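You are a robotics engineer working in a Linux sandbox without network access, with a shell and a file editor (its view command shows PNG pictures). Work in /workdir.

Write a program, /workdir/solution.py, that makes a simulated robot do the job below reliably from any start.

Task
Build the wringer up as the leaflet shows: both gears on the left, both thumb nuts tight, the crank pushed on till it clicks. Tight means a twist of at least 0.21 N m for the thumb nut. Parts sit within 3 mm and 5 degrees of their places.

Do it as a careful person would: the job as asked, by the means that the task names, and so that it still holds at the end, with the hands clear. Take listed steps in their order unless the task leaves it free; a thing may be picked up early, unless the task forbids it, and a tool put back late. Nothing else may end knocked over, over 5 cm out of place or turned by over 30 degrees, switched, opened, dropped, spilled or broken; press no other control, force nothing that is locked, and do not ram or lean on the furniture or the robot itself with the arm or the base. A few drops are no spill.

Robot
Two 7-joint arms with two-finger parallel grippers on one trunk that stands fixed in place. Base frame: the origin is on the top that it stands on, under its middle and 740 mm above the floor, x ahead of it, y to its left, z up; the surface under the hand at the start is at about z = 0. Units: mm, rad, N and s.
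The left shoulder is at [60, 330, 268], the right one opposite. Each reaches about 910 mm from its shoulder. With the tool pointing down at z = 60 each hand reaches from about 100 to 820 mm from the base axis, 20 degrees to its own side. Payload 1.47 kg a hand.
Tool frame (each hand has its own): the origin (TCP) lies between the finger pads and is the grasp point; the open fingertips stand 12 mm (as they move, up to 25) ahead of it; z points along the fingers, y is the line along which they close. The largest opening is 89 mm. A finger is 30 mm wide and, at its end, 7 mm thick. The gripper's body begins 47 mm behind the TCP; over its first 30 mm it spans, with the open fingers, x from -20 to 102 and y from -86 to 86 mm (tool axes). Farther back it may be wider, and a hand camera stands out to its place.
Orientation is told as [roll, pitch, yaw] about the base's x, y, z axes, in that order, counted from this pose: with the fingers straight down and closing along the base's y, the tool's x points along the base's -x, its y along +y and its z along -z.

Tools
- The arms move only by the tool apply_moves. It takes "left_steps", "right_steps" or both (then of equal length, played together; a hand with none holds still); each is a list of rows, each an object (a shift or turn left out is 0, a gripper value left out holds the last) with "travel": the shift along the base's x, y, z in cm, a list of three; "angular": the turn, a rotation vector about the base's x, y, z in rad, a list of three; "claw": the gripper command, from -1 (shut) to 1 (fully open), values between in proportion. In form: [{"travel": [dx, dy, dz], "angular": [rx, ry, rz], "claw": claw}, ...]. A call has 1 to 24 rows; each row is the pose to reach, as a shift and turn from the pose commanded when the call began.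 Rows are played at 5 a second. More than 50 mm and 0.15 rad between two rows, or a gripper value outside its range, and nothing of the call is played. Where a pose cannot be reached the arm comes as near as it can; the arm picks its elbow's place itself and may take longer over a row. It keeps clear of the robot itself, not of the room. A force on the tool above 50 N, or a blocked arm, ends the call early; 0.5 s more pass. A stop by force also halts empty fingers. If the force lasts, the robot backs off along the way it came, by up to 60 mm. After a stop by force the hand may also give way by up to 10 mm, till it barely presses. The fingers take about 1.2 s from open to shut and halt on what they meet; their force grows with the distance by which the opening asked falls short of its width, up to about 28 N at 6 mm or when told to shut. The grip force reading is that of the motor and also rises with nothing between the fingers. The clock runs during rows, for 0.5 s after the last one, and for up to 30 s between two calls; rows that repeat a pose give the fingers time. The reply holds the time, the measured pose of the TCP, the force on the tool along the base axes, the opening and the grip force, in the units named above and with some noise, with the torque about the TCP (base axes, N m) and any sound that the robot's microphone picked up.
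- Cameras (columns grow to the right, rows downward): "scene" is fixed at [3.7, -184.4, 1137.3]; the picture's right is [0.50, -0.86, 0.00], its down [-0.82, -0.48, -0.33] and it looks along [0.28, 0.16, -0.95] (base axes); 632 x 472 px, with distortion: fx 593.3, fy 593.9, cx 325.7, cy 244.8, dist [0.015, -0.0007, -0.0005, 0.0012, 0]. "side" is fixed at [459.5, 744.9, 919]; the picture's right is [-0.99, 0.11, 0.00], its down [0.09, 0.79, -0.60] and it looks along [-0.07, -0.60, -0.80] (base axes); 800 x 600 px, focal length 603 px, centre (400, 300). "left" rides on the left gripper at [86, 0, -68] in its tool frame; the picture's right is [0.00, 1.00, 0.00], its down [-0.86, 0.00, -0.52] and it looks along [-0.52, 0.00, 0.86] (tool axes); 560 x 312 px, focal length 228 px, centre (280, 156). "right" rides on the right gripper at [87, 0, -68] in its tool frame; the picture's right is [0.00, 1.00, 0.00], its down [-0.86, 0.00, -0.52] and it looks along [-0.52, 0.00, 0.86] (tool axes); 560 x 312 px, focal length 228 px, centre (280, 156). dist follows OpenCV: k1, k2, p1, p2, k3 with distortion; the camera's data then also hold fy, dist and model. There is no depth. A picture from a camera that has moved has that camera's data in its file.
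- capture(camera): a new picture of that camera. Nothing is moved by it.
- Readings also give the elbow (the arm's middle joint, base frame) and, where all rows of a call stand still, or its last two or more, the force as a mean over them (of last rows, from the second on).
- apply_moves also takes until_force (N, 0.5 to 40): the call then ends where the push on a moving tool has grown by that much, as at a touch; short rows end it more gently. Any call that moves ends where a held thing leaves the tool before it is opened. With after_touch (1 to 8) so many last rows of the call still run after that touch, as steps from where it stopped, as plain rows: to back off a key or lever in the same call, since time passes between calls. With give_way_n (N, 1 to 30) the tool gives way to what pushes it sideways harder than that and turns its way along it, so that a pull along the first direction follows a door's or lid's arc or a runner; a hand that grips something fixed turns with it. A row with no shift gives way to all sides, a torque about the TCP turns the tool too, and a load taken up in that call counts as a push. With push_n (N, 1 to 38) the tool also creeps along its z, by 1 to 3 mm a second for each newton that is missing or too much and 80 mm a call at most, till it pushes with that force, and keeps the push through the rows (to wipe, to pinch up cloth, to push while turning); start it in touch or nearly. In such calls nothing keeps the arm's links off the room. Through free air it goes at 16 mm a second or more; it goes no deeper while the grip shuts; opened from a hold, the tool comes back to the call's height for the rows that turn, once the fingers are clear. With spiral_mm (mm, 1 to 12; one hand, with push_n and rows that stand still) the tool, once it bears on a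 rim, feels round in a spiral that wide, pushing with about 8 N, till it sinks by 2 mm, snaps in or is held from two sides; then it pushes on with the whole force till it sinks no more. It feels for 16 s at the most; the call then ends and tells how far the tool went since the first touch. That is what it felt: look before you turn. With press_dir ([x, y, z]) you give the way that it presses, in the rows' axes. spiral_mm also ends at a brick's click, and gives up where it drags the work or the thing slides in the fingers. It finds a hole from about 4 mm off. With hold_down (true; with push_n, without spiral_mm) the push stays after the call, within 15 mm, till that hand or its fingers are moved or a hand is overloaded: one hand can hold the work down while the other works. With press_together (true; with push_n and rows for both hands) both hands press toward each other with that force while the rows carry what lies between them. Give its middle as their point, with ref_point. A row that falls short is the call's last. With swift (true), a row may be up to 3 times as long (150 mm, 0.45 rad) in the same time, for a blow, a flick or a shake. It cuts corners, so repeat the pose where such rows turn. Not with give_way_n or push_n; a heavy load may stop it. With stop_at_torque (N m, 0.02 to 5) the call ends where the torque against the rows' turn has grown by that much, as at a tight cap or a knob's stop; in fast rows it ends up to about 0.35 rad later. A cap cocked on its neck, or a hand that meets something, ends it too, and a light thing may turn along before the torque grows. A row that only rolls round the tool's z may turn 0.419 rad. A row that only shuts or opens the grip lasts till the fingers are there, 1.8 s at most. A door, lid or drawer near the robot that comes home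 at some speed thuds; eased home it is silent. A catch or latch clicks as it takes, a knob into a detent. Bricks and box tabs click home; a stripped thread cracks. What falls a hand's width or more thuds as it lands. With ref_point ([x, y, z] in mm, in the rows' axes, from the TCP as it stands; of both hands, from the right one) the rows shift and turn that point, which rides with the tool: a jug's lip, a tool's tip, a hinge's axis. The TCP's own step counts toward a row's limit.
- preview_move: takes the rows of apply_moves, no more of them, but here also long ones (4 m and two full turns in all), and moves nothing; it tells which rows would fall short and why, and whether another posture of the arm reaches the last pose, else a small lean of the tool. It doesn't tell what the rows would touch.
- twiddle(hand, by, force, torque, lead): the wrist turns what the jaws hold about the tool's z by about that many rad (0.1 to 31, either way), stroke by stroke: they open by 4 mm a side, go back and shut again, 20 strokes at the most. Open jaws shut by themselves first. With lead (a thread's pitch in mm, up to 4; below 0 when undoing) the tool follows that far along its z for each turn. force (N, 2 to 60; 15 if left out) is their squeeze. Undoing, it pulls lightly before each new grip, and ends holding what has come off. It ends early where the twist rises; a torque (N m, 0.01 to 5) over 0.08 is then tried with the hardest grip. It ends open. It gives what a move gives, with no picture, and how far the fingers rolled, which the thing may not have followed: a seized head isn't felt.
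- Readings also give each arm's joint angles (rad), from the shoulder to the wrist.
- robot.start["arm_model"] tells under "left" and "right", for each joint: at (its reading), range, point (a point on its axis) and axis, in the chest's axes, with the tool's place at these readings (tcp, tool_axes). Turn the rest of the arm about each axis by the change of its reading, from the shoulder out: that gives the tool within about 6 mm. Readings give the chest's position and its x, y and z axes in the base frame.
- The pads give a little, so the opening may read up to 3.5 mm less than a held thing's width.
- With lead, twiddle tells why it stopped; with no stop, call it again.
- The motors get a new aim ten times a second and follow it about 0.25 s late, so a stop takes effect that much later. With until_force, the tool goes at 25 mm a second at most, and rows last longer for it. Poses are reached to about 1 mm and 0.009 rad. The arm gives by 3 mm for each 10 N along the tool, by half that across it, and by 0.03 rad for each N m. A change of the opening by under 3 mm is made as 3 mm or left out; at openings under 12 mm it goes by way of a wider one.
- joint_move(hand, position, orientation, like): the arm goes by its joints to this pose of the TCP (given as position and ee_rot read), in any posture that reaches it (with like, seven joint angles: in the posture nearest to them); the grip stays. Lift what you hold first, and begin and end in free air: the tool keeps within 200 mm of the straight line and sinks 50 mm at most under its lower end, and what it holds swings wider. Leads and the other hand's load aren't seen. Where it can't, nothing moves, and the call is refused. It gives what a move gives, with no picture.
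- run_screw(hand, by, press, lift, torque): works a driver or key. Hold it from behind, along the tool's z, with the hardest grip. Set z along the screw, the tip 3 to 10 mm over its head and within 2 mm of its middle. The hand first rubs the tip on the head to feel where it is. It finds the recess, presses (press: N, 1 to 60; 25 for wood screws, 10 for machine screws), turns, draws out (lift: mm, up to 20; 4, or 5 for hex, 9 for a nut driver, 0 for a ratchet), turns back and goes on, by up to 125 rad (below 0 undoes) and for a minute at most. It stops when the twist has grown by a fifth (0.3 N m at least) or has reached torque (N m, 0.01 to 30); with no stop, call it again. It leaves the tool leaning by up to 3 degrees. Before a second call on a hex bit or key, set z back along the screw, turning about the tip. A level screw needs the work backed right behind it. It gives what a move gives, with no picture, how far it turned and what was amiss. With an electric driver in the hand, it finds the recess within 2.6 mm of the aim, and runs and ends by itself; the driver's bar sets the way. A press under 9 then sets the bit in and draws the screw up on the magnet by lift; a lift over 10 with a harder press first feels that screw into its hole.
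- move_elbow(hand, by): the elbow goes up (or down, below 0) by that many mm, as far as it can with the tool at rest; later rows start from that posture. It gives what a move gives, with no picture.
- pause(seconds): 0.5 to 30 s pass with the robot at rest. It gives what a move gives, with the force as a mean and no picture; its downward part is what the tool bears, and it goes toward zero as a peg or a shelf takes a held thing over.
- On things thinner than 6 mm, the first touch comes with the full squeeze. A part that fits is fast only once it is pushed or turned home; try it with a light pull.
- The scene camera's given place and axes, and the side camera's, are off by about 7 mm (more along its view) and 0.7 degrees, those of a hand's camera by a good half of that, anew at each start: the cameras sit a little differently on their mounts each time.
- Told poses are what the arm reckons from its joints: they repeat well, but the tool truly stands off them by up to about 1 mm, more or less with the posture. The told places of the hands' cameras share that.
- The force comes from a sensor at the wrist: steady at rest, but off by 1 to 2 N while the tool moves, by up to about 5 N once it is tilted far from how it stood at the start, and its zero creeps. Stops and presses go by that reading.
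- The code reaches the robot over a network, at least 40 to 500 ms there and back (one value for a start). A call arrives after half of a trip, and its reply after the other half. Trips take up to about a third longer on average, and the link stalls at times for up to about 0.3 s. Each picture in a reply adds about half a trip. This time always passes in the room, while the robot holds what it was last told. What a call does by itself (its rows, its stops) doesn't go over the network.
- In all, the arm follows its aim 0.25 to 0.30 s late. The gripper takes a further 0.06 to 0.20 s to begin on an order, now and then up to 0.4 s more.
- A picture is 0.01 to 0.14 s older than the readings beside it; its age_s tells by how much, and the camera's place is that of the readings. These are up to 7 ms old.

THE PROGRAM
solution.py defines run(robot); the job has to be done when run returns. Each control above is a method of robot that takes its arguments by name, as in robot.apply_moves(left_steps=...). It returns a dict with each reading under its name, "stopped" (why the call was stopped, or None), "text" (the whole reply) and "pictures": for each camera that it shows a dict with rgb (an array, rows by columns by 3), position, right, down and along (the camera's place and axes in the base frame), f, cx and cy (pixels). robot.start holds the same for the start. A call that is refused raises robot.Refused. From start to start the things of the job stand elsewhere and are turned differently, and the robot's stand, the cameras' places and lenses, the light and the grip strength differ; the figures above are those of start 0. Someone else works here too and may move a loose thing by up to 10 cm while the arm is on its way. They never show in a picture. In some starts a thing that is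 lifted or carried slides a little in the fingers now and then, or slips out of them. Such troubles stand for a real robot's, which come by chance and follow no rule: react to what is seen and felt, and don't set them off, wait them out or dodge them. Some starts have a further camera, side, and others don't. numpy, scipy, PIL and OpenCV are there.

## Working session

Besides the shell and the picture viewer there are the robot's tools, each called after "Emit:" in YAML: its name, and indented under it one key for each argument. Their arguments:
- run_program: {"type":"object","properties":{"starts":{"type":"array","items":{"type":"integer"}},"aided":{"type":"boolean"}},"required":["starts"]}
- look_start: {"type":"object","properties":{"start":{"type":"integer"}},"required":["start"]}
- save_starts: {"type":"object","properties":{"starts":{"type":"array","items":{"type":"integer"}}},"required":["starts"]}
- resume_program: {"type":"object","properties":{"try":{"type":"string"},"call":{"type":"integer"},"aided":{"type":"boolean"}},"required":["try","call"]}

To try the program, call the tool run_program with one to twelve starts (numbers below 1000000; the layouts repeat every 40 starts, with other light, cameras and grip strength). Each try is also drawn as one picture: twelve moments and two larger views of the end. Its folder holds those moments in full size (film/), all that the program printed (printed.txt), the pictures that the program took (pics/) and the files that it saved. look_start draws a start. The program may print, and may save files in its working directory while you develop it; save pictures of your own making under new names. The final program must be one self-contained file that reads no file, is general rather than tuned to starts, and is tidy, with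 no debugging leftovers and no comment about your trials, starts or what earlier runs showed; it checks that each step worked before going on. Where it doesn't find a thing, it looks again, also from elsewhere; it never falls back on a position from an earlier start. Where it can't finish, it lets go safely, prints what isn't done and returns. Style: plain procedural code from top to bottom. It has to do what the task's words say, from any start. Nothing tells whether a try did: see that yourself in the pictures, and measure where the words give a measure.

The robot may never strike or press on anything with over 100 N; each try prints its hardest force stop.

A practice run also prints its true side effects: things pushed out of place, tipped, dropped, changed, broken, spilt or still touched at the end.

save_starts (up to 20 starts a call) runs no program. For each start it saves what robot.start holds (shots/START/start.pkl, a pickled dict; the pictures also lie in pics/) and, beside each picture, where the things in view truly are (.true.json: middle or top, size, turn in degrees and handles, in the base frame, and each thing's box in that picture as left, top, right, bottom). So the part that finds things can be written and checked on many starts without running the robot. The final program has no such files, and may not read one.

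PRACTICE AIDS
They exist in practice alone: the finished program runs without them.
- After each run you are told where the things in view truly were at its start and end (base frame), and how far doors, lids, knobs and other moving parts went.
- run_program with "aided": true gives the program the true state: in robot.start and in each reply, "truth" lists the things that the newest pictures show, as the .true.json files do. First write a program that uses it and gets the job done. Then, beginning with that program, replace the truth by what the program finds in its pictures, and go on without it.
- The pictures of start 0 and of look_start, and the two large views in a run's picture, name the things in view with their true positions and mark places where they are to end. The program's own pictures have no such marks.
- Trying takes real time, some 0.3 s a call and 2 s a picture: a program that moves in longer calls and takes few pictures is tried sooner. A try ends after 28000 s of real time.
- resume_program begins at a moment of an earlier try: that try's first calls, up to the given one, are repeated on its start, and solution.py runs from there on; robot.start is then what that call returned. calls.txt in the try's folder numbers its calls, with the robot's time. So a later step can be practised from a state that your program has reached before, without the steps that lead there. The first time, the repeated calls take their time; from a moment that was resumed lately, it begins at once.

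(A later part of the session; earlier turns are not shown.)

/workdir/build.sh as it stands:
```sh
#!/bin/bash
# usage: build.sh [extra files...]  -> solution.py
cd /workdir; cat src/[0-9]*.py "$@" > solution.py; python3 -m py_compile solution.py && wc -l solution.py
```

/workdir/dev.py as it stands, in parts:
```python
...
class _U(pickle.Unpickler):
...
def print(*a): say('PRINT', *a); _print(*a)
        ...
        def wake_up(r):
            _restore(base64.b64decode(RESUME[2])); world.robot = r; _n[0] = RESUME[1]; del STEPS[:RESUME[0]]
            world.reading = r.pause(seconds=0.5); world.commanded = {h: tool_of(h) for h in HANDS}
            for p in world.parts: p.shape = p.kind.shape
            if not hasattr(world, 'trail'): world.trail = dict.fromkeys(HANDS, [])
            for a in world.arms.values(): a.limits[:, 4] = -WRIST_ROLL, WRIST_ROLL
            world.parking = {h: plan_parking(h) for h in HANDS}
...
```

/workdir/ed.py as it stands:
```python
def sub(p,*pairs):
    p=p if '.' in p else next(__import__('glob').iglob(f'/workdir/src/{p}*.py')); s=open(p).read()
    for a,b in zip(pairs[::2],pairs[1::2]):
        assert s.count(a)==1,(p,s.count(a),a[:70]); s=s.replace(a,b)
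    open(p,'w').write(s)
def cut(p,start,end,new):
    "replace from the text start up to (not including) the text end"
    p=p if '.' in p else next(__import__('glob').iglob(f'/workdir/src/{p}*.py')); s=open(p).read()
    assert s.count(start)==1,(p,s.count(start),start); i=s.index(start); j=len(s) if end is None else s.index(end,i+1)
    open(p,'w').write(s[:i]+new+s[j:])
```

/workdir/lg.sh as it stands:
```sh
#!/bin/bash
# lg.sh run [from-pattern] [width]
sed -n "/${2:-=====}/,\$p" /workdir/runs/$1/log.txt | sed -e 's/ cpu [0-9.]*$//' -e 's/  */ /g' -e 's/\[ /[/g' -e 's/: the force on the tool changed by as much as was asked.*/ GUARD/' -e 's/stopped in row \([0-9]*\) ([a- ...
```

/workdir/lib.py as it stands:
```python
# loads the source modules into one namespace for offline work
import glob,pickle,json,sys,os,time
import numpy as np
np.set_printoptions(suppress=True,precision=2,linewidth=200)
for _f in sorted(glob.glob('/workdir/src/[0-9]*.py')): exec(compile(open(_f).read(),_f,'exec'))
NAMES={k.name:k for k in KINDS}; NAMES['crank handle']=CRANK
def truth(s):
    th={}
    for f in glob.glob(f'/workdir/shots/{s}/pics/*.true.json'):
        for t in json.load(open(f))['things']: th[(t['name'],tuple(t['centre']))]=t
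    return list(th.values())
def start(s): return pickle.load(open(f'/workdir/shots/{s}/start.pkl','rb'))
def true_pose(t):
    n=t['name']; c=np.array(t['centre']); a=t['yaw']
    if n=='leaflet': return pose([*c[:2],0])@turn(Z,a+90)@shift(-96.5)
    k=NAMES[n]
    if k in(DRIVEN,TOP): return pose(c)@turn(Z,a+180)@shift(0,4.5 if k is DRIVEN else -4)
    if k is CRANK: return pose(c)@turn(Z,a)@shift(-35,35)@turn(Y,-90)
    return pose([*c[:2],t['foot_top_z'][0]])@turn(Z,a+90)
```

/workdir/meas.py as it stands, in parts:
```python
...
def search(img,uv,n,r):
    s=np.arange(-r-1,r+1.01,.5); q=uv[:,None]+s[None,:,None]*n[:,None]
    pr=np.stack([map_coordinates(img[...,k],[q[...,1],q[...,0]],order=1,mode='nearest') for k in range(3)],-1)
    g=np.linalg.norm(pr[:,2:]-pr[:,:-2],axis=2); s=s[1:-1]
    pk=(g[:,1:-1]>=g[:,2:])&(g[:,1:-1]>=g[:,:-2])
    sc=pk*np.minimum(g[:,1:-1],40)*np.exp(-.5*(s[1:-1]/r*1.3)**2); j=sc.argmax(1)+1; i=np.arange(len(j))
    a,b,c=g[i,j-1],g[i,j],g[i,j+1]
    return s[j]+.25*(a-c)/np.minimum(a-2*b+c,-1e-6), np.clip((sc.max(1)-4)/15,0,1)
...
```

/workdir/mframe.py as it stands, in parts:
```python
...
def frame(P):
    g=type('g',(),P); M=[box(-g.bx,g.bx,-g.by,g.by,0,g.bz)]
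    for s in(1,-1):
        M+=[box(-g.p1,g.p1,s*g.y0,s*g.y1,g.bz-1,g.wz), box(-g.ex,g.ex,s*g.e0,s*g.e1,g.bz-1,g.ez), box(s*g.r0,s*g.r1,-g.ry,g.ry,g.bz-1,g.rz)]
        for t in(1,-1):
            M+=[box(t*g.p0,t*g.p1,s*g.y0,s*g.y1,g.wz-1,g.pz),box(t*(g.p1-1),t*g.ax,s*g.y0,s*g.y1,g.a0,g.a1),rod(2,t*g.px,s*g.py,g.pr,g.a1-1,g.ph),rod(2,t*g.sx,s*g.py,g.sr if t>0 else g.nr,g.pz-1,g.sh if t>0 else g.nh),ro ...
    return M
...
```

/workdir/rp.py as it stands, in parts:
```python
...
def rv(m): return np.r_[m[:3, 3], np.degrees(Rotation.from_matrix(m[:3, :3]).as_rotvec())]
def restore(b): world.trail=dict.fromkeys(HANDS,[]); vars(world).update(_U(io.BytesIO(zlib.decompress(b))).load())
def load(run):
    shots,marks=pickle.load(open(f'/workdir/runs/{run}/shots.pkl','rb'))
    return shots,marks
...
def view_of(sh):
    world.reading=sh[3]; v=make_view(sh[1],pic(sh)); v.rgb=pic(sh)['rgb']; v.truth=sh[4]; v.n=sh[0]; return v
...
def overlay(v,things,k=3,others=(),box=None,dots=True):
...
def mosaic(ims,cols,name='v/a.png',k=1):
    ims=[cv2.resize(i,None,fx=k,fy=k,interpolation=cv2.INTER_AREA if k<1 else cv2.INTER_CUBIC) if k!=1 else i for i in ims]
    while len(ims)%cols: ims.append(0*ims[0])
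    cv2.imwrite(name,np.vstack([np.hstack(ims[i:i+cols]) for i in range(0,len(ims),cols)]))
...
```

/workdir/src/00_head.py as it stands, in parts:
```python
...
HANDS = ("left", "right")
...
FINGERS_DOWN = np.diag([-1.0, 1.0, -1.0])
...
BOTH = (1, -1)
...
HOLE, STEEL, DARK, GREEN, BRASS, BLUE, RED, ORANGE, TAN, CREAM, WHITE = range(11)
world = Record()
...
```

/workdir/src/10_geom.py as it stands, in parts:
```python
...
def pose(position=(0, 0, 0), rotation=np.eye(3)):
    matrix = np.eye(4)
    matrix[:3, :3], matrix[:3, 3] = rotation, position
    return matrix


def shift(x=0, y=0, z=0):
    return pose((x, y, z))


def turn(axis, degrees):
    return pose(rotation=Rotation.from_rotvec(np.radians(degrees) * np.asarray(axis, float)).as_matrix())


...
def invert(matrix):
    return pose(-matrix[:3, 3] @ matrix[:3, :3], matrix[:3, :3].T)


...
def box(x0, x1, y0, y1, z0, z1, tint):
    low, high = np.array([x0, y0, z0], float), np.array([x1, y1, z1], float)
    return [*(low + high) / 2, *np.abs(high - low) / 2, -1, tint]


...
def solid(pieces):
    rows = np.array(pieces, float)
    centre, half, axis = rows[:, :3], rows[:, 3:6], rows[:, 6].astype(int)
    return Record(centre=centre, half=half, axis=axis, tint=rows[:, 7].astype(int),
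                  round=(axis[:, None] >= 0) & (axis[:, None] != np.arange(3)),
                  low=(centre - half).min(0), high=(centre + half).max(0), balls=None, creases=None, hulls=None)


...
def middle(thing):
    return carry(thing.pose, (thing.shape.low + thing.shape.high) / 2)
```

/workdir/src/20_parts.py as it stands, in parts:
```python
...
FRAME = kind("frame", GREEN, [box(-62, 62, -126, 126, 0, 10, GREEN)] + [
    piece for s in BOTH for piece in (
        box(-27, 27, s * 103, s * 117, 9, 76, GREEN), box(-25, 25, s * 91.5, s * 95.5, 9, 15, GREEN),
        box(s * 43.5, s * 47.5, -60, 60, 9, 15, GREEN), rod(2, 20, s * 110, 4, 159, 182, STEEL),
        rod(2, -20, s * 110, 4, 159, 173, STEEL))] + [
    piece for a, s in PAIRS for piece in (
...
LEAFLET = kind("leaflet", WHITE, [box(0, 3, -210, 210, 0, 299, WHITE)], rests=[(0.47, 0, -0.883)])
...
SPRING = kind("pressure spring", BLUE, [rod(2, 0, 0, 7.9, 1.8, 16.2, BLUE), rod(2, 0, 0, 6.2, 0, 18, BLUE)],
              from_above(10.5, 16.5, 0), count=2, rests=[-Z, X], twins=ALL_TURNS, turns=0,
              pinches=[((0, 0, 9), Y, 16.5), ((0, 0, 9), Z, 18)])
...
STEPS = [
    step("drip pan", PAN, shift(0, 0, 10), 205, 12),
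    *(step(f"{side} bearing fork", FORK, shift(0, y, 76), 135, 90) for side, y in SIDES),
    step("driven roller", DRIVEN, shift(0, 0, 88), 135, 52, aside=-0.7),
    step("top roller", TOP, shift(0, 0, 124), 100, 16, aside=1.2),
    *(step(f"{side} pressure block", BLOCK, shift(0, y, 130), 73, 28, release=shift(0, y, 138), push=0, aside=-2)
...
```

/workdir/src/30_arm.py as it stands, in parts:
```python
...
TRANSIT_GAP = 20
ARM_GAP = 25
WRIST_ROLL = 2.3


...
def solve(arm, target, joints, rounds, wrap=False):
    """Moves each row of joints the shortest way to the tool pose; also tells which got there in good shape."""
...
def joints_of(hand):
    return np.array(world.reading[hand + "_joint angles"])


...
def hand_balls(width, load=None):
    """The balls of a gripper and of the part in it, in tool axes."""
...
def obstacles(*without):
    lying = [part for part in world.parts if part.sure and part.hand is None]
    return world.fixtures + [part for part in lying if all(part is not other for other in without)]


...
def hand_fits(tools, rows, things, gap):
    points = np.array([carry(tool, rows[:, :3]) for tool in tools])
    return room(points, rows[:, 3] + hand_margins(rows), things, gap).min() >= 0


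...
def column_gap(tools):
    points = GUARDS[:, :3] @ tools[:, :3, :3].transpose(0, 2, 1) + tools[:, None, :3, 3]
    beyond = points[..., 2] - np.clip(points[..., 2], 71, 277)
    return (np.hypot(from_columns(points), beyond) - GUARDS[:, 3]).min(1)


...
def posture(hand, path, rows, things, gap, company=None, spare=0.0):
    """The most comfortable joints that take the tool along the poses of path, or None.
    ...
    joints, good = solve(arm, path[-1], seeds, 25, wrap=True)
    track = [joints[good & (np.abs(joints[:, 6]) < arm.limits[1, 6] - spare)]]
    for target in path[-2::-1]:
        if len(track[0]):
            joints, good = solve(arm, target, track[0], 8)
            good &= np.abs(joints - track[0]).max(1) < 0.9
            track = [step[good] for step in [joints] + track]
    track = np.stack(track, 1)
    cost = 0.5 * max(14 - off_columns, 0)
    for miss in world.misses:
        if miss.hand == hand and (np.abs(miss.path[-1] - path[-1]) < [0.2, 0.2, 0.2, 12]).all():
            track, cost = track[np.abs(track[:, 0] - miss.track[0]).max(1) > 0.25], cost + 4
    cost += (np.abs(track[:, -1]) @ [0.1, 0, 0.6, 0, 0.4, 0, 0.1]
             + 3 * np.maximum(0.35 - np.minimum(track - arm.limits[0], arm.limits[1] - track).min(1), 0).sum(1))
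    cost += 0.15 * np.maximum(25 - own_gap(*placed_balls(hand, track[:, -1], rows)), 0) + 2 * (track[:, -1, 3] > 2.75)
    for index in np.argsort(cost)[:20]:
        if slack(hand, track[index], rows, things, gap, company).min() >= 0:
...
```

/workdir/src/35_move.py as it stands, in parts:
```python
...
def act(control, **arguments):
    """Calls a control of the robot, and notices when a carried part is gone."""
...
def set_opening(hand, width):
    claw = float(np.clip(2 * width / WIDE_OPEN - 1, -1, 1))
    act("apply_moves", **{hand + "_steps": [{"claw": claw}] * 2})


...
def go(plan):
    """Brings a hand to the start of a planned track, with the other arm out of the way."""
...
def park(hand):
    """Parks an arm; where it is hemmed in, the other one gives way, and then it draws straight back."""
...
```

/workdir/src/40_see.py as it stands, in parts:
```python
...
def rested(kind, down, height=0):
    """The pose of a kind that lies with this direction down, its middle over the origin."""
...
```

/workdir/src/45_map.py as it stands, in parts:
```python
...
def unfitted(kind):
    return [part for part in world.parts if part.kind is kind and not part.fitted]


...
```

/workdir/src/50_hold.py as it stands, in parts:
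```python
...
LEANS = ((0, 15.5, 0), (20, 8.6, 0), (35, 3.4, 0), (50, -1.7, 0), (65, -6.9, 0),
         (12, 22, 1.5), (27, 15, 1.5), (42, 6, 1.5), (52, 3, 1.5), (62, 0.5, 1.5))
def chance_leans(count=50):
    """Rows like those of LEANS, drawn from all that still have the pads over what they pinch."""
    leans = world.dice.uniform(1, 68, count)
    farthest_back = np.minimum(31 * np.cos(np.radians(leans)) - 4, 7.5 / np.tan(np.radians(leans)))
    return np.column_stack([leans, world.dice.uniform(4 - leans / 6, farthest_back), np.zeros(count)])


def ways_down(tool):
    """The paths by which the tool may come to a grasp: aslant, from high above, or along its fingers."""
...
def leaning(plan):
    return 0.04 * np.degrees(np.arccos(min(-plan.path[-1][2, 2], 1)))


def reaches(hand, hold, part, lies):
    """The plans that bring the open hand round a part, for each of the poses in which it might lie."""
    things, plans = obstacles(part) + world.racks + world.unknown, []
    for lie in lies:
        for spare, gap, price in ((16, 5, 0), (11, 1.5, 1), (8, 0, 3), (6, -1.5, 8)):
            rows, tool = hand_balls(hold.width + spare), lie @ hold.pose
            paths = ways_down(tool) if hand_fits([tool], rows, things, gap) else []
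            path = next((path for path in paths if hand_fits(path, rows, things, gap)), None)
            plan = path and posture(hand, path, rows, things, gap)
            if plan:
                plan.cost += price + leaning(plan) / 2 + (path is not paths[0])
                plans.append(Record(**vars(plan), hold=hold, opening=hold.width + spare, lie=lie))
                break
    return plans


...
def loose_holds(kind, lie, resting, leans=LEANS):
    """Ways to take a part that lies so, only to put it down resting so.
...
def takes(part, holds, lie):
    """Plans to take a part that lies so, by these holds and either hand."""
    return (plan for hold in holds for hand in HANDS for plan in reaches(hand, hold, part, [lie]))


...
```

```bash
cd /workdir; cat > mkres.py <<'E'
import sys,base64,glob
run,call=sys.argv[1:3]; f=glob.glob(f'runs/{run}/ck_*_{call}.bin')[0]; si=int(f.split('ck_')[1][:2])
open('res.py','w').write(f"\nRESUME = ({si}, {call}, {base64.b64encode(open(f,'rb').read()).decode()!r})\n")
E
cat > t_x.py <<'E'
from rp import *
shots,marks=load('024_start60')
m=[m for m in marks if m[1]<=560 and m[0]=='look_closely'][-1]; restore(m[2])
ims=[]
for n in (560,563,639,643):
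    s=[s for s in shots if s[0]==n][0]; v=view_of(s); ims.append(overlay(v,[world.leaflet],k=1.5,dots=False) if 0 else cv2.resize(v.rgb[...,::-1],None,fx=1.5,fy=1.5))
mosaic(ims,2)
print(rv(world.leaflet.pose),rv(world.frame.pose))
E
python3 t_x.py
```

```text
Traceback (most recent call last):
  File "/workdir/t_x.py", line 3, in <module>
    m=[m for m in marks if m[1]<=560 and m[0]=='look_closely'][-1]; restore(m[2])
      ~~~~~~~~~~~~~~~~~~~~~~~~~~~~~~~~~~~~~~~~~~~~~~~~~~~~~~~~^^^^
IndexError: list index out of range
```

View /workdir/v/a.png

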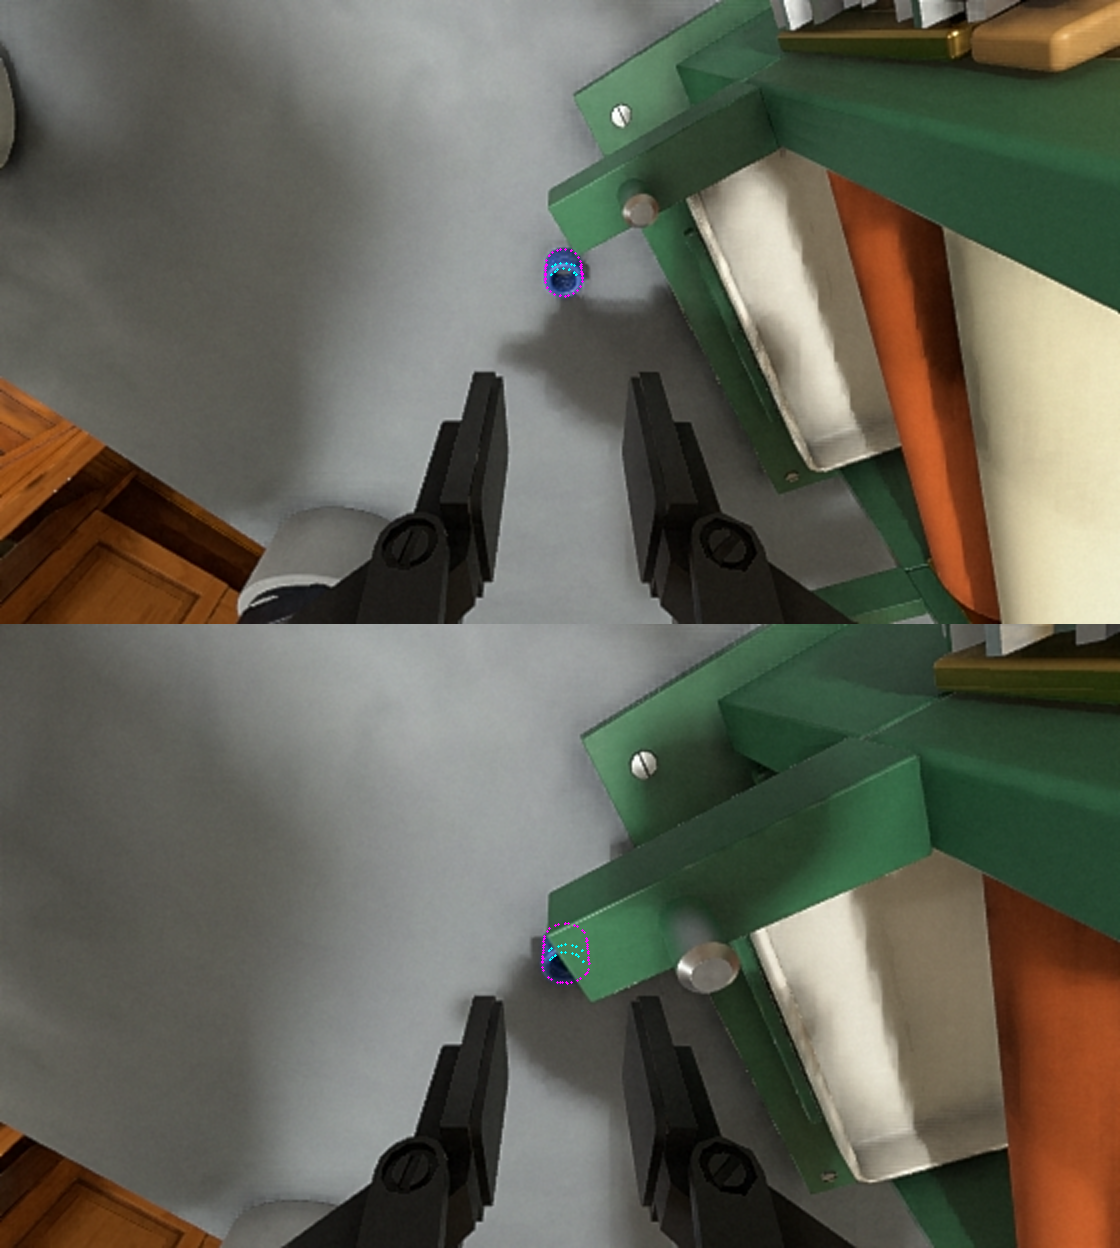

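```bash
cd /workdir; cat > t_x.py <<'E'
from rp import *
shots,marks=load('024_start60')
restore(open('runs/024_start60/ck_09_552.bin','rb').read())
ims=[]
for n in (560,563,639,643):
    s=[s for s in shots if s[0]==n][0]; v=view_of(s); ims.append(cv2.resize(v.rgb[...,::-1],None,fx=1.5,fy=1.5))
mosaic(ims,2)
print(rv(world.leaflet.pose),rv(world.frame.pose))
E
python3 t_x.py
```

```text
[500.63 130.28   2.24   0.19  28.8   -1.42] [290.62  99.55  -0.24   0.05  -0.07  -0.07]
```

View /workdir/v/a.png

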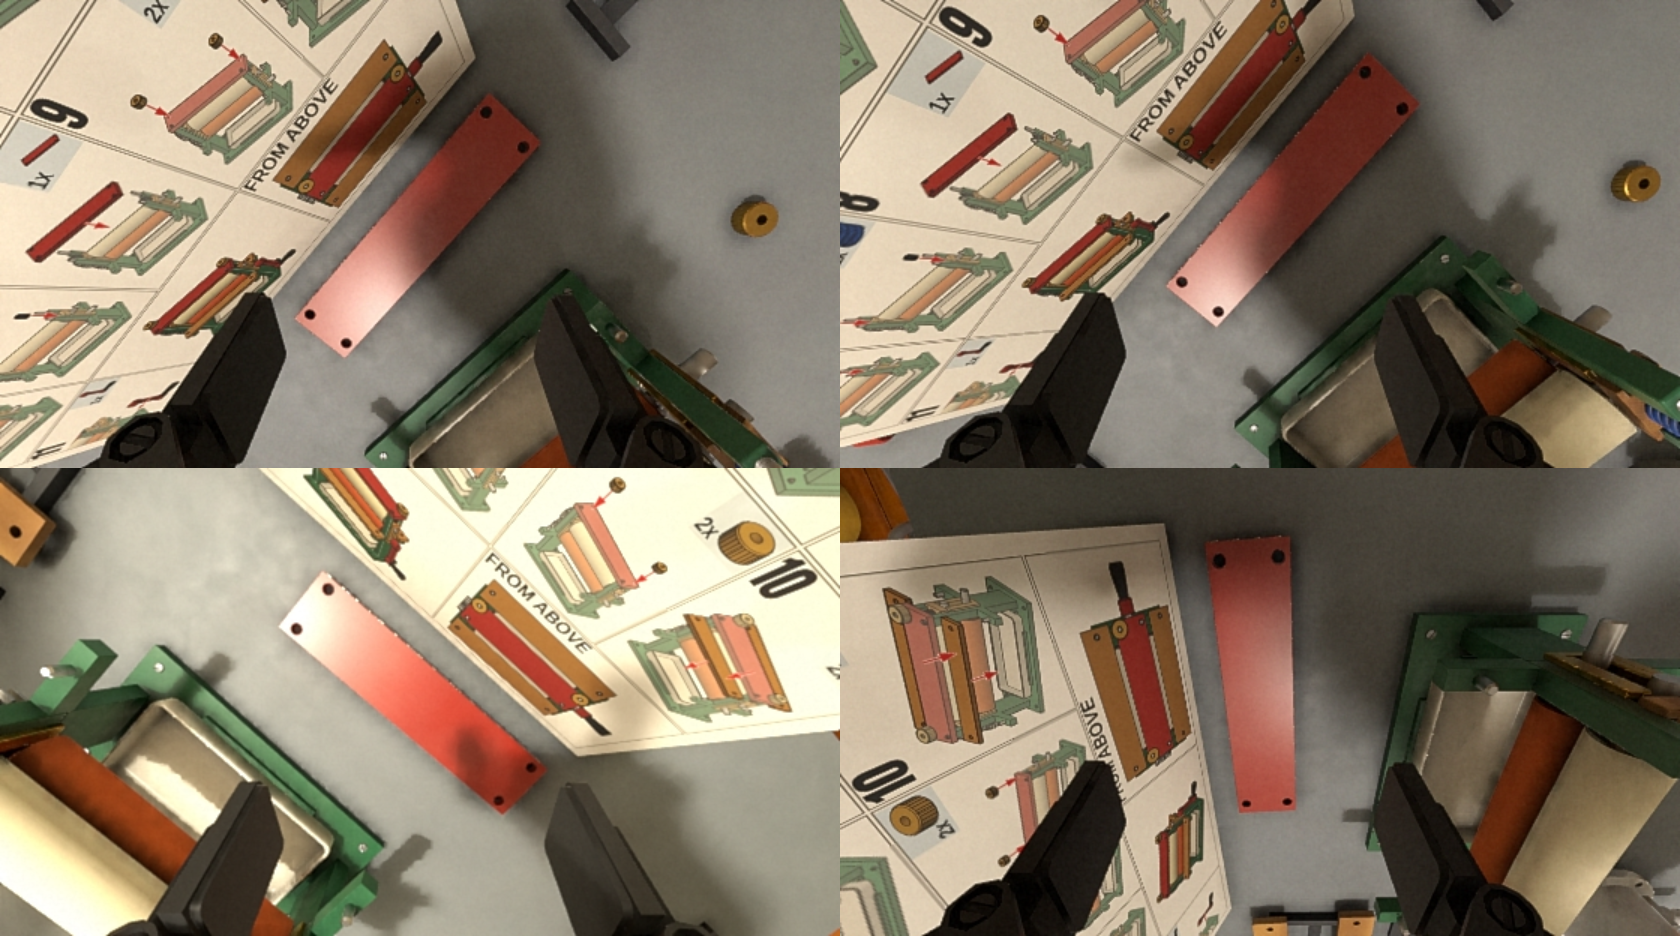

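```bash
cd /workdir; cat > t_x.py <<'E'
from rp import *
shots,marks=load('024_start60')
restore(open('runs/024_start60/ck_09_552.bin','rb').read())
ims=[]
lf=Record(shape=LEAFLET.shape,pose=world.leaflet.pose)
for n in (560,639,643,677):
    s=[s for s in shots if s[0]==n][0]; v=view_of(s); ims.append(overlay(v,[lf],k=1.5))
mosaic(ims,2)
print([t for t in truth(20) if t['name']=='leaflet'])
for r in sorted(glob.glob('runs/02[14]_*')):
    s=int(r.split('start')[1])%40; restore(open(glob.glob(r+'/ck_00_*')[0],'rb').read()); t=[t for t in truth(s) if t['name']=='leaflet']
    if t: print(r, rv(world.leaflet.pose), rv(invert(true_pose(t[0]))@world.leaflet.pose))
E
python3 t_x.py
```

```text
[{'name': 'leaflet', 'centre': [594.0, 128.0, 133.0], 'size': [420.0, 193.0, 265.0], 'yaw': -91.0, 'tilt': 0, 'foot_top_z': [0.0, 265.0], 'box': [207, 151, 442, 306]}]
runs/021_start51 [551.23  96.01   1.49  -0.66  28.49   2.48] [ 3.59 -0.12  1.49  0.08 28.5  -0.46]
runs/021_start54 [541.48 110.85   2.34   0.82  28.77  -3.33] [ 4.8   1.05  2.34  0.07 28.78 -0.39]
runs/021_start55 [539.61  81.75   1.39  -0.74  28.41   2.33] [ 1.96 -0.3   1.39  0.   28.42 -0.61]
runs/021_start57 [542.3   58.4    3.4   -0.51  28.15   2.12] [ 2.66 -2.33  3.4  -0.02 28.16  0.16]
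runs/021_start58 [551.89  71.34   0.36   0.12  27.73   0.13] [-0.61  1.34  0.36  0.12 27.73  0.13]
runs/021_start59 [543.58  62.47   2.73   0.24  28.22  -0.73] [ 4.1  -2.14  2.73 -0.   28.22  0.25]
runs/021_start65 [ 546.4  -207.65    2.38   -0.62   29.17    1.47] [-1.1   1.76  2.38 -0.11 29.17 -0.49]
runs/021_start69 [562.5   65.74   0.93  -0.17  28.75  -0.75] [13.   -0.26  0.93 -0.17 28.75 -0.75]
runs/021_start71 [557.81 100.62   3.72   0.32  28.57  -0.82] [ 7.33 -1.94  3.72  0.07 28.57  0.16]
runs/021_start72 [ 526.55 -222.03    0.72   -0.41   29.03    0.03] [ 1.05  3.97  0.72 -0.41 29.03  0.03]
runs/021_start76 [529.45 116.6    3.49   0.26  28.72   0.37] [ 4.95 -2.4   3.49  0.26 28.72  0.37]
runs/024_start105 [ 550.72 -210.59    0.7    -0.82   28.41    1.65] [ 3.11 -1.33  0.7  -0.33 28.42 -0.31]
runs/024_start111 [550.82 101.05   0.7    0.5   28.03  -0.85] [ 0.34 -1.62  0.7   0.26 28.03  0.13]
runs/024_start112 [ 526.69 -224.29    1.15   -0.03   28.41   -0.18] [ 1.19  1.71  1.15 -0.03 28.41 -0.18]
runs/024_start116 [531.01 115.2    2.34  -0.07  28.39  -0.28] [ 6.51 -3.8   2.34 -0.07 28.39 -0.28]
runs/024_start60 [500.63 130.28   2.24   0.19  28.8   -1.42] [ 3.1   0.65  2.24 -0.06 28.8  -0.44]
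runs/024_start67 [506.69 159.82   2.03   0.03  29.25  -0.43] [ 1.16  1.15  2.03 -0.23 29.25  0.55]
runs/024_start77 [530.39  79.55  -0.05  -0.07  27.46   0.85] [-5.15 -1.68 -0.05  0.17 27.46 -0.14]
runs/024_start79 [552.58  59.92   0.73   0.33  27.83  -0.2 ] [ 2.08 -3.08  0.73  0.33 27.83 -0.2 ]
runs/024_start91 [549.46  98.22   1.74  -0.34  27.85   2.61] [ 1.94  2.17  1.74  0.39 27.85 -0.33]
runs/024_start95 [541.02  80.58   2.81  -0.58  28.84   2.29] [ 3.31 -1.55  2.81  0.17 28.85 -0.65]
runs/024_start97 [540.93  60.56   1.16  -0.77  28.3    2.27] [ 1.37 -0.12  1.16 -0.28 28.31  0.31]
```

View /workdir/v/a.png

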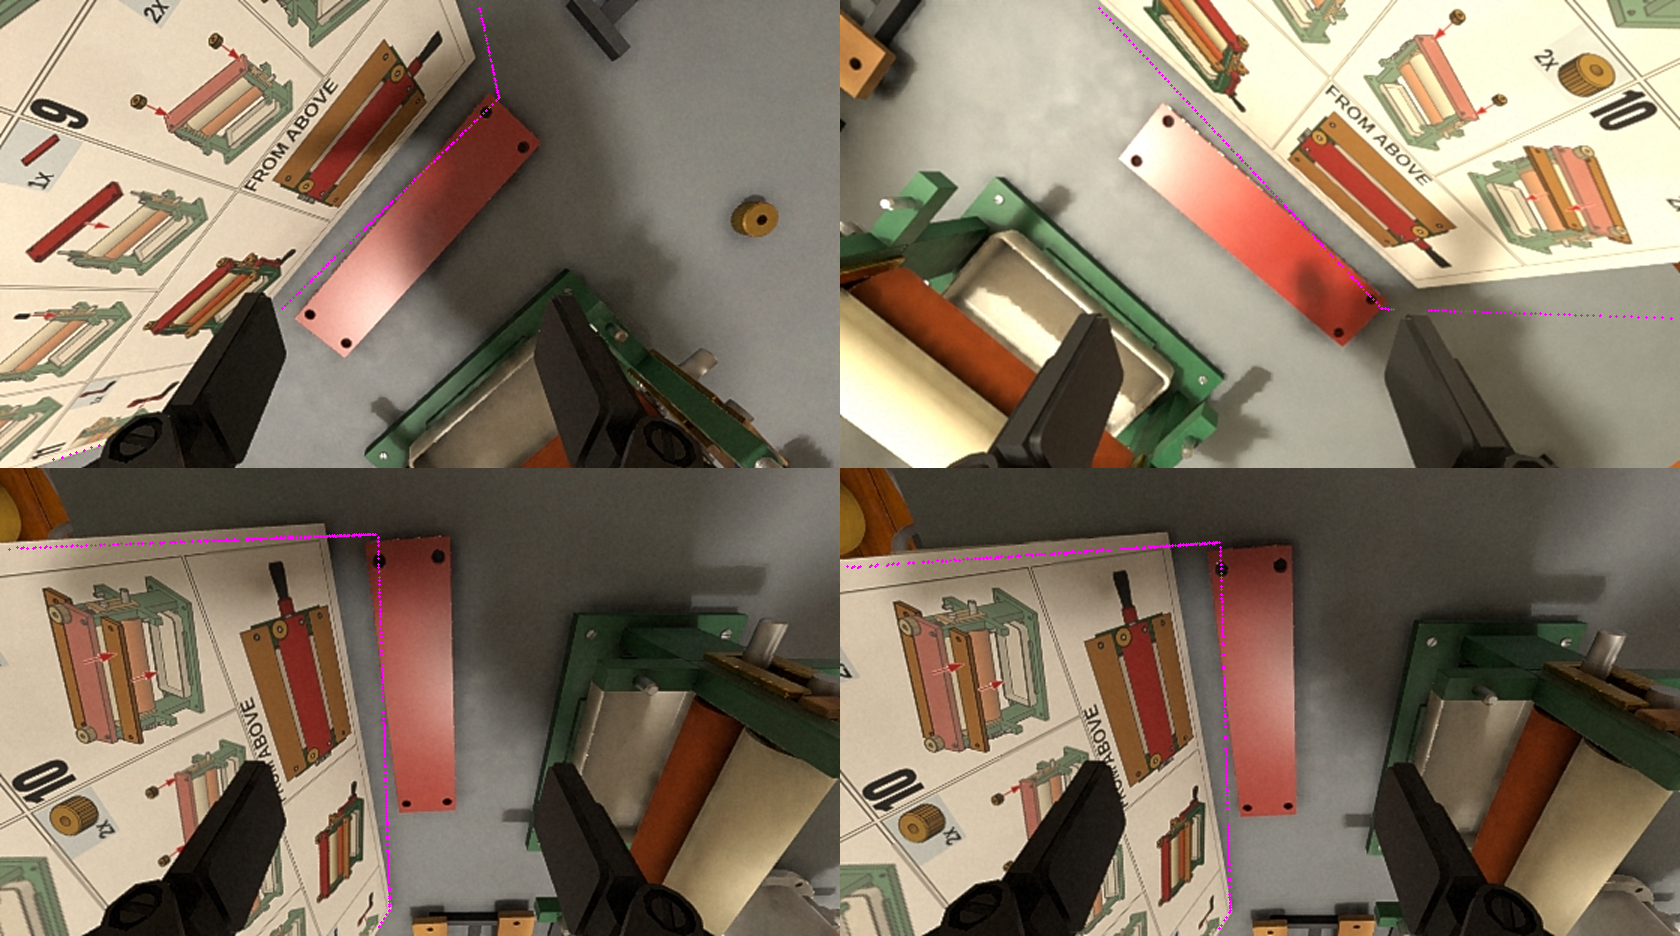

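```bash
cd /workdir; cp -r src src_bak2; for r in 013_start27 014_start27 015_start27; do echo $r; ./lg.sh $r "===== left spring" 250 | grep -v "mg \|insert\|post_w" | head -24; done; ./lg.sh 024_start67 "===== right spring" 300 | grep "reach,"
```

```text
013_start27
[435 933] ===== left spring
[447 974] pick_up pressure spring right sup 0.95 moved [1.3 -0.3 -0.1] width 15.6 cost 0.2 lean 0
[468 1010] am right [301.1, 211.0, 176.7] [0.2, -0.5, 1.1] 15.6 | row 5 GUARD
[474 1017] am right [301.4, 211.0, 176.6] [0.1, -0.1, 1.0] 15.6 | row 5 GUARD
[481 1025] am right [299.3, 210.3, 187.0] [0.3, 0.2, 1.1] 15.6 | row 4 GUARD
[488 1031] am right [301.7, 210.8, 180.1] [-1.3, -1.3, 0.8] 15.6 | row 5 GUARD
[495 1039] am right [302.2, 211.4, 187.1] [0.0, -0.8, 0.0] 15.6 | row 3 GUARD
[502 1047] am right [301.4, 209.6, 176.6] [-0.4, -0.2, 0.7] 15.6 | row 5 GUARD
[509 1054] am right [298.0, 211.0, 187.2] [0.2, 0.2, 0.7] 15.6 | row 3 GUARD
[520 1065] am right [301.6, 211.1, 185.0] [-1.8, -0.6, 0.6] 15.6 | row 4 GUARD
[521 1068] PRINT left spring: the left spring did not go in
[525 1074] am right [188.5, 9.4, 51.6] [-1.4, 2.6, -0.1] 15.6 | row 8 GUARD
[526 1078] am right [188.7, 10.3, 48.4] [-1.2, 3.4, -1.5] 15.6 | row 3 GUARD
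[533 1090] identify 1 views at [183.5 17.9]: pressure spring 0.93 [175.4 31.3 9. ] up [0. -0. 1.]
[533 1090] put_down pressure spring at [182.4 16.2 35.4]
[533 1090] ===== left spring
[544 1123] pick_up pressure spring right sup 0.95 moved [-0.1 -0.6 -0. ] width 15.6 cost 0.2 lean 0
[545 1126] route none
[547 1154] REFUSED joint_move left it found no way there; nothing moved
[547 1154] from [-0.72, 0.71, -2.33, 1.83, -0.12, 2.33, 0.66] to [1.62, -1.34, -0.15, 2.71, 1.4, 2.32, -0.6] other [1.17, 0.39, -0.0, 1.48, 0.0, 1.27, 1.16] [-134.8 388.5 501.6 6.3 -106.7 -64.7]
[547 1154] preview left hand would fall short: row 1 (row 1: joint 3 at its end (1 is at the shoulder); short by 25.0 mm and 0.89 rad; another posture of the arm reaches the last pose)
[548 1154] route none
[548 1154] route none
[548 1154] route none
014_start27
015_start27
[429 783] ===== left spring
[438 802] examine 0.96 [0. -0. 0.2]
[443 811] pick_up pressure spring right sup 0.96 moved [0.4 0.1 0.1] width 15.6 cost 0.2 lean 0
[462 844] inspect [0.2 0.7 -0.3 0.6 0.5 0. ] sup 0.89 ERR [-0. 0.1 1.6] yaw 22.0 tilt 1
[462 844] ===== right spring
[462 844] plan_relay True
[473 874] examine 0.69 [-0.2 -0.1 0.1]
[478 882] pick_up pressure spring left sup 0.69 moved [0.6 1.1 0.1] width 16.4 cost 9.0 lean 27
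[482 890] am left [166.1, -93.2, 31.3] [-0.8, 0.4, 0.4] 16.4 | row 7 GUARD
[489 904] identify 1 views at [174.7 -84.6]: pressure spring 0.93 [175.1 -84.1 9. ] up [-0. -0. 1.]
[489 904] put_down pressure spring at [166.1 -93.5 31.3]
[496 916] examine 0.85 [0.4 -0. 0. ]
[501 925] pick_up pressure spring left sup 0.85 moved [0.5 -0.1 0. ] width 16.4 cost 0.2 lean 0
[521 956] inspect [-1.1 -0.2 0.3 0.8 2. 0. ] sup 0.73 ERR [-0.3 0.1 1.2] yaw -71.0 tilt 0
[521 956] ===== top bar
[529 968] examine 0.99 [-0.2 -0.3 -0.2]
[534 977] pick_up top bar right sup 0.99 moved [-0.1 0.8 -0.1] width 56.0 cost 0.2 lean 0
[555 1013] inspect [0.1 0.4 0.9 0.1 0.1 -0.2] sup 0.94 ERR [-0.1 -0.9 -0.6] yaw -90.0 tilt 0
[555 1013] ===== left thumb nut
[565 1033] examine 0.77 [0.2 -0.1 -0. ]
[570 1041] pick_up thumb nut left sup 0.77 moved [0.2 -0.2 -0. ] width 28.0 cost 0.1 lean 0
[585 1063] twiddle left [309.8, 210.1, 203.4] [-0.7, 0.3, -0.4] 42.0 | fingers rolled: 19.548 / strokes: 7
[586 1128] twiddle left [309.9, 209.9, 200.2] [-0.4, 0.2, -0.2] 41.2 | fingers rolled: 15.708 / strokes: 6
[587 1192] twiddle left [309.9, 209.7, 198.5] [-0.6, 0.4, -0.2] 41.2 | fingers rolled: 6.318 / strokes: 5 / stopped: the twist at the wrist rose to the torque asked for
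[460 945] am left [80.9, -225.9, 55.0] [1.6, 1.2, -1.7] 32.3 | left hand out of reach, approached as far as the arm can: row 2 (row 2: the arm would meet the robot's body; short by 5.0 mm and 0.0 rad)
[473 985] am right [81.3, -226.7, 56.7] [1.8, 2.2, 1.5] 31.9 | right hand out of reach, approached as far as the arm can: row 2 (row 2: the arm would meet the robot's body; short by 7.0 mm and 0.0 rad)
[487 1031] am left [69.9, -235.7, 56.2] [0.6, 0.8, -0.5] 27.7 | left hand out of reach, approached as far as the arm can: row 3 (row 3: the arm would meet the robot's body; short by 10.0 mm and 0.0 rad)
[498 1066] am left [79.9, -227.6, 73.6] [1.5, 0.8, -0.8] 32.3 | left hand out of reach, approached as far as the arm can: row 1 (row 1: the arm would meet the robot's body; short by 9.0 mm and 0.0 rad)
[509 1098] am left [79.9, -228.5, 66.8] [1.4, 0.6, -1.1] 27.7 | left hand out of reach, approached as far as the arm can: row 1 (row 1: the arm would meet the robot's body; short by 3.0 mm and 0.0 rad)
[520 1132] am left [80.4, -225.6, 54.1] [1.7, 1.0, -1.6] 32.3 | left hand out of reach, approached as far as the arm can: row 2 (row 2: the arm would meet the robot's body; short by 4.0 mm and 0.0 rad)
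[531 1165] am left [69.3, -240.3, 58.0] [0.2, 0.4, -0.3] 24.3 | left hand out of reach, approached as far as the arm can: row 2 (row 2: the arm would meet the robot's body; short by 4.0 mm and 0.0 rad)
[533 1169] am left [69.0, -238.7, 83.3] [0.2, 0.2, -0.4] 24.3 | left hand out of reach, approached as far as the arm can: row 1 (row 1: the arm would meet the other arm; short by 7.0 mm and 0.0 rad)
[544 1205] am right [80.8, -228.3, 71.2] [1.2, 2.1, 1.1] 31.9 | right hand out of reach, approached as far as the arm can: row 1 (row 1: the arm would meet the robot's body; short by 9.0 mm and 0.0 rad)
[554 1236] am right [81.2, -226.7, 58.7] [1.5, 2.4, 1.0] 31.9 | right hand out of reach, approached as far as the arm can: row 2 (row 2: the arm would meet the robot's body; short by 9.0 mm and 0.0 rad)
[567 1274] am left [79.2, -228.6, 72.3] [1.2, 0.6, -1.1] 27.7 | left hand out of reach, approached as far as the arm can: row 1 (row 1: the arm would meet the robot's body; short by 9.0 mm and 0.0 rad)
[578 1308] am left [78.8, -229.0, 67.3] [1.2, 0.9, -1.1] 27.7 | left hand out of reach, approached as far as the arm can: row 1 (row 1: the arm would meet the robot's body; short by 4.0 mm and 0.0 rad)
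[587 1340] am right [81.0, -228.3, 75.8] [1.5, 1.8, 1.1] 27.4 | right hand out of reach, approached as far as the arm can: row 5 (row 5: the arm would meet the robot's body; short by 5.0 mm and 0.0 rad)
[590 1344] am right [80.9, -228.6, 76.1] [1.3, 2.0, 0.9] 27.4 | right hand out of reach, approached as far as the arm can: row 1 (row 1: the arm would meet the robot's body; short by 9.0 mm and 0.0 rad)
[602 1382] am left [68.9, -235.4, 60.7] [0.5, 0.7, -0.3] 24.3 | left hand out of reach, approached as far as the arm can: row 2 (row 2: the arm would meet the robot's body; short by 5.0 mm and 0.0 rad)
[613 1416] am left [68.4, -239.8, 60.3] [0.0, 0.3, -0.3] 27.7 | left hand out of reach, approached as far as the arm can: row 2 (row 2: the arm would meet the robot's body; short by 6.0 mm and 0.0 rad)
[615 1419] am left [68.9, -239.3, 81.1] [0.0, 0.5, -0.2] 27.7 | left hand out of reach, approached as far as the arm can: row 1 (row 1: the arm would meet the other arm; short by 10.0 mm and 0.0 rad)
[624 1449] am left [80.6, -227.0, 54.9] [1.7, 1.1, -1.6] 32.3 | left hand out of reach, approached as far as the arm can: row 2 (row 2: the arm would meet the robot's body; short by 4.0 mm and 0.0 rad)
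[637 1491] am right [70.4, -235.6, 62.6] [0.9, 2.0, 0.5] 23.9 | right hand out of reach, approached as far as the arm can: row 2 (row 2: the arm would meet the robot's body; short by 8.0 mm and 0.0 rad)sed: can't read /workdir/runs/014_start27/log.txt: No such file or directory
```

```bash
cd /workdir; cat > e.py <<'E'
from ed import *
sub('50','''            paths = ways_down(tool) if hand_fits([tool], rows, things, gap) else []
            path = next((path for path in paths if hand_fits(path, rows, things, gap)), None)
''','''            paths = ways_down(tool) if hand_fits([tool], rows, things, gap) else []
            paths.sort(key=lambda path: -min(column_gap(np.array(path)).min(), COLUMN_GAP))
            path = next((path for path in paths if hand_fits(path, rows, things, gap)), None)
''')
sub('30','ARM_GAP = 25\n','ARM_GAP = 25\nCOLUMN_GAP = 14\n','cost = 0.5 * max(14 - off_columns, 0)','cost = 0.5 * max(COLUMN_GAP - off_columns, 0) + max(5 - off_columns, 0)')
E
PYTHONPATH=. python3 e.py; cat > t_x.py <<'E'
from rp import *
shots,marks=load('024_start67')
restore(open('runs/024_start67/ck_08_449.bin','rb').read()); world.reading=[s for s in shots if s[0]<=449][-1][3]
st=STEPS[8]; p=unfitted(SPRING)[0]; print(middle(p))
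for leans in (LEANS,chance_leans(),chance_leans()):
  t=time.time(); resting=rested(SPRING,-Z)
  picks=sorted(takes(p,loose_holds(SPRING,p.pose,resting,leans),p.pose),key=lambda k:k.cost+k.hold.price)
  print(len(picks),time.time()-t)
  for k in picks[:8]: print(' ',k.hand,round(k.cost,1),k.hold.price,round(leaning(k)/.04),k.opening,column_gap(np.array(k.path)),k.path[-1][:3,3],k.path[0][:3,3])
E
python3 t_x.py
```

```text
[  69.2  -246.09    9.01]
15 11.335501194000244
  left 12.2 1.5 52 32.5 [39.72 39.79 46.04 26.01  9.29  1.63] [  75.78 -234.7    29.6 ] [ 130.93 -139.15  117.8 ]
  right 14.9 1.5 52 32.5 [39.72 39.79 46.04 26.01  9.29  1.63] [  75.78 -234.7    29.6 ] [ 130.93 -139.15  117.8 ]
  left 16.0 1.5 42 32.5 [39.95 45.14 38.18 18.31  4.22 -1.44] [  74.8  -236.39   30.95] [ 121.63 -155.25  136.99]
  left 16.1 1.5 62 32.5 [38.56 11.69  0.25  5.13] [  76.85 -232.85   27.42] [  97.87 -196.42  112.42]
  right 17.5 1.5 62 32.5 [38.56 11.69  0.25  5.13] [  76.85 -232.85   27.42] [  97.87 -196.42  112.42]
  left 21.2 0.0 50 27.5 [38.99 41.35 41.71 19.29  3.21 -3.83] [  72.94 -239.61   29.94] [ 126.55 -146.73  121.93]
  right 19.9 1.5 42 32.5 [39.95 45.14 38.18 18.31  4.22 -1.44] [  74.8  -236.39   30.95] [ 121.63 -155.25  136.99]
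  left 20.3 1.5 42 32.5 [39.95 45.14 38.18 18.31  4.22 -4.45] [  74.8  -236.39   30.95] [ 121.63 -155.25  136.99]
66 57.59089469909668
  right 8.5 0.0 56 32.5 [41.91 38.98 43.05 31.72 13.96  5.44] [  77.52 -231.68   28.79] [ 135.66 -130.96  108.74]
  right 8.9 0.0 56 32.5 [41.81 38.99 43.17 31.2  13.44  4.94] [  77.24 -232.16   28.78] [ 135.42 -131.37  108.6 ]
  left 10.9 0.0 56 32.5 [41.03 39.13 44.11 28.5  10.96  2.67] [  76.06 -234.21   28.93] [ 133.76 -134.25  110.17]
  right 12.6 0.0 56 32.5 [41.03 39.13 44.11 28.5  10.96  2.67] [  76.06 -234.21   28.93] [ 133.76 -134.25  110.17]
  left 14.2 0.0 49 27.5 [39.14 40.62 46.37 24.07  7.97  0.79] [  75.51 -235.16   30.02] [ 128.7  -143.01  123.01]
  left 15.9 0.0 27 32.5 [ 4.53 15.31 24.09 10.42  1.   -1.35] [  69.2  -239.5    31.32] [  69.19 -175.43  157.8 ]
  right 16.0 0.0 59 22.5 [43.51 39.   41.95 33.57 15.17  6.17] [  77.67 -231.42   28.13] [ 137.74 -127.35  101.96]
  right 16.0 0.0 49 32.5 [39.14 40.62 46.37 24.07  7.97  0.79] [  75.51 -235.16   30.02] [ 128.7  -143.01  123.01]
75 69.24392318725586
  right 10.1 0.0 54 32.5 [40.97 39.13 43.99 29.96 12.59  4.39] [  77.08 -232.43   29.14] [ 134.05 -133.73  112.45]
  left 11.3 0.0 54 32.5 [40.33 39.38 44.97 27.43 10.28  2.29] [  76.   -234.31   29.28] [ 132.46 -136.5   114.01]
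  left 12.6 0.0 44 32.5 [39.14 42.95 42.42 21.72  6.92  0.69] [  75.81 -234.64   30.71] [ 124.74 -149.88  132.81]
  left 12.7 0.0 29 32.5 [ 0.8  11.44 23.64 14.12  4.18  1.39] [  69.2  -236.66   31.36] [  69.19 -169.84  156.38]
  left 12.8 0.0 44 32.5 [39.14 42.95 42.42 21.72  6.92  0.69] [  75.81 -234.64   30.71] [ 124.74 -149.88  132.81]
  left 13.3 0.0 58 27.5 [41.82 39.   43.46 28.46 10.44  1.81] [  75.38 -235.38   28.4 ] [ 134.72 -132.58  104.63]
  right 13.5 0.0 59 24.5 [42.68 38.95 42.63 31.03 12.79  3.95] [  76.5  -233.45   28.23] [ 136.3  -129.85  102.96]
  left 13.5 0.0 55 32.5 [40.34 39.4  45.12 26.16  8.9   0.86] [  75.15 -235.78   29.13] [ 132.14 -137.05  112.41]
```

```bash
cd /workdir; cat > x7.py <<'E'

import re, pickle
def run(robot):
    wake_up(robot); out = []
    world.frame = Record(shape=FRAME.shape, pose=shift(340, 0)); world.unknown = [Record(shape=solid([box(240, 1200, -1500, 1500, 0, 200, DARK)]), pose=np.eye(4))]
    for h in HANDS: park(h)
    base = np.array([60, -330, 0.])
    for hand, heading in (('left', 60), ('right', 45)):
      back = turn(Z, heading)[:3, 0]
      for side in BOTH:
        for lean in (0, 25, 45, 62):
            a = np.radians(lean); along = -np.cos(a) * Z - np.sin(a) * back; level = np.cross(Z, back) * side
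            R = np.column_stack([np.cross(level, along), level, along]); here = pose(base + back * 190 + 210 * Z, R)
            world.unknown = []
            plan = posture(hand, [here, pose(base + back * 150 + 100 * Z, R)], hand_balls(30), obstacles(), 5)
            if not plan or (R[2, 0] < -0.3): continue
            t0 = world.reading['time']
            try: go(plan)
            except Setback as e: print('no go', e); continue
            for width in ((0, 30) if hand == 'left' else (30,)):
                set_opening(hand, width); res = []
                for z in (30, 45, 60, 80):
                    radii = [150] + list(np.arange(126, 69, -2.5))
                    rows = [{'travel': ((base + back * r + z * Z - world.commanded[hand][:3, 3]) / 10).tolist()} for r in radii]
                    text = robot.preview_move(**{hand + '_steps': rows})['text']
                    m = re.search(r'row (\d+): ([^;)]*)', text)
                    i = int(m.group(1)) - 1 if m else None
                    r = radii[i] if m else 69
                    res.append((z, r, round(float(column_gap(pose(base + back * r + z * Z, R)[None])[0]), 1), m.group(2)[-12:] if m else ''))
                    out.append((hand, width, pose(base + back * r + z * Z, R), m.group(2) if m else ''))
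                print(hand, 'lean', lean, 'cam', np.round(R[:, 0] @ back, 1), 'w', width, res)
      park(hand)
    pickle.dump(out, open('out.pkl', 'wb'))
    # how long joint moves take
    hand = 'left'; R = FINGERS_DOWN; go(posture(hand, [pose((300, 300, 330), R)], hand_balls(30), obstacles(), 5))
    for d in (20, 40, 80, 160, 320):
        for sgn in (-1, 0):
            j = solve(world.arms[hand], pose((300, 300 + sgn * d, 330), R), joints_of(hand)[None], 20)[0][0]; j0 = joints_of(hand)
            t0 = robot.pause(seconds=0.5)['time']; t1 = robot.pause(seconds=0.5)['time']
            r = act('joint_move', hand=hand, position=[300, 300 + sgn * d, 330], orientation=[0, 0, 0], like=j.tolist())
            print(d, round(float(np.abs(j - j0).max()), 2), round(r['time'] - t1 - (t1 - t0 - 0.5), 2))
E
./build.sh x7.py
```

```text
2119 solution.py
```

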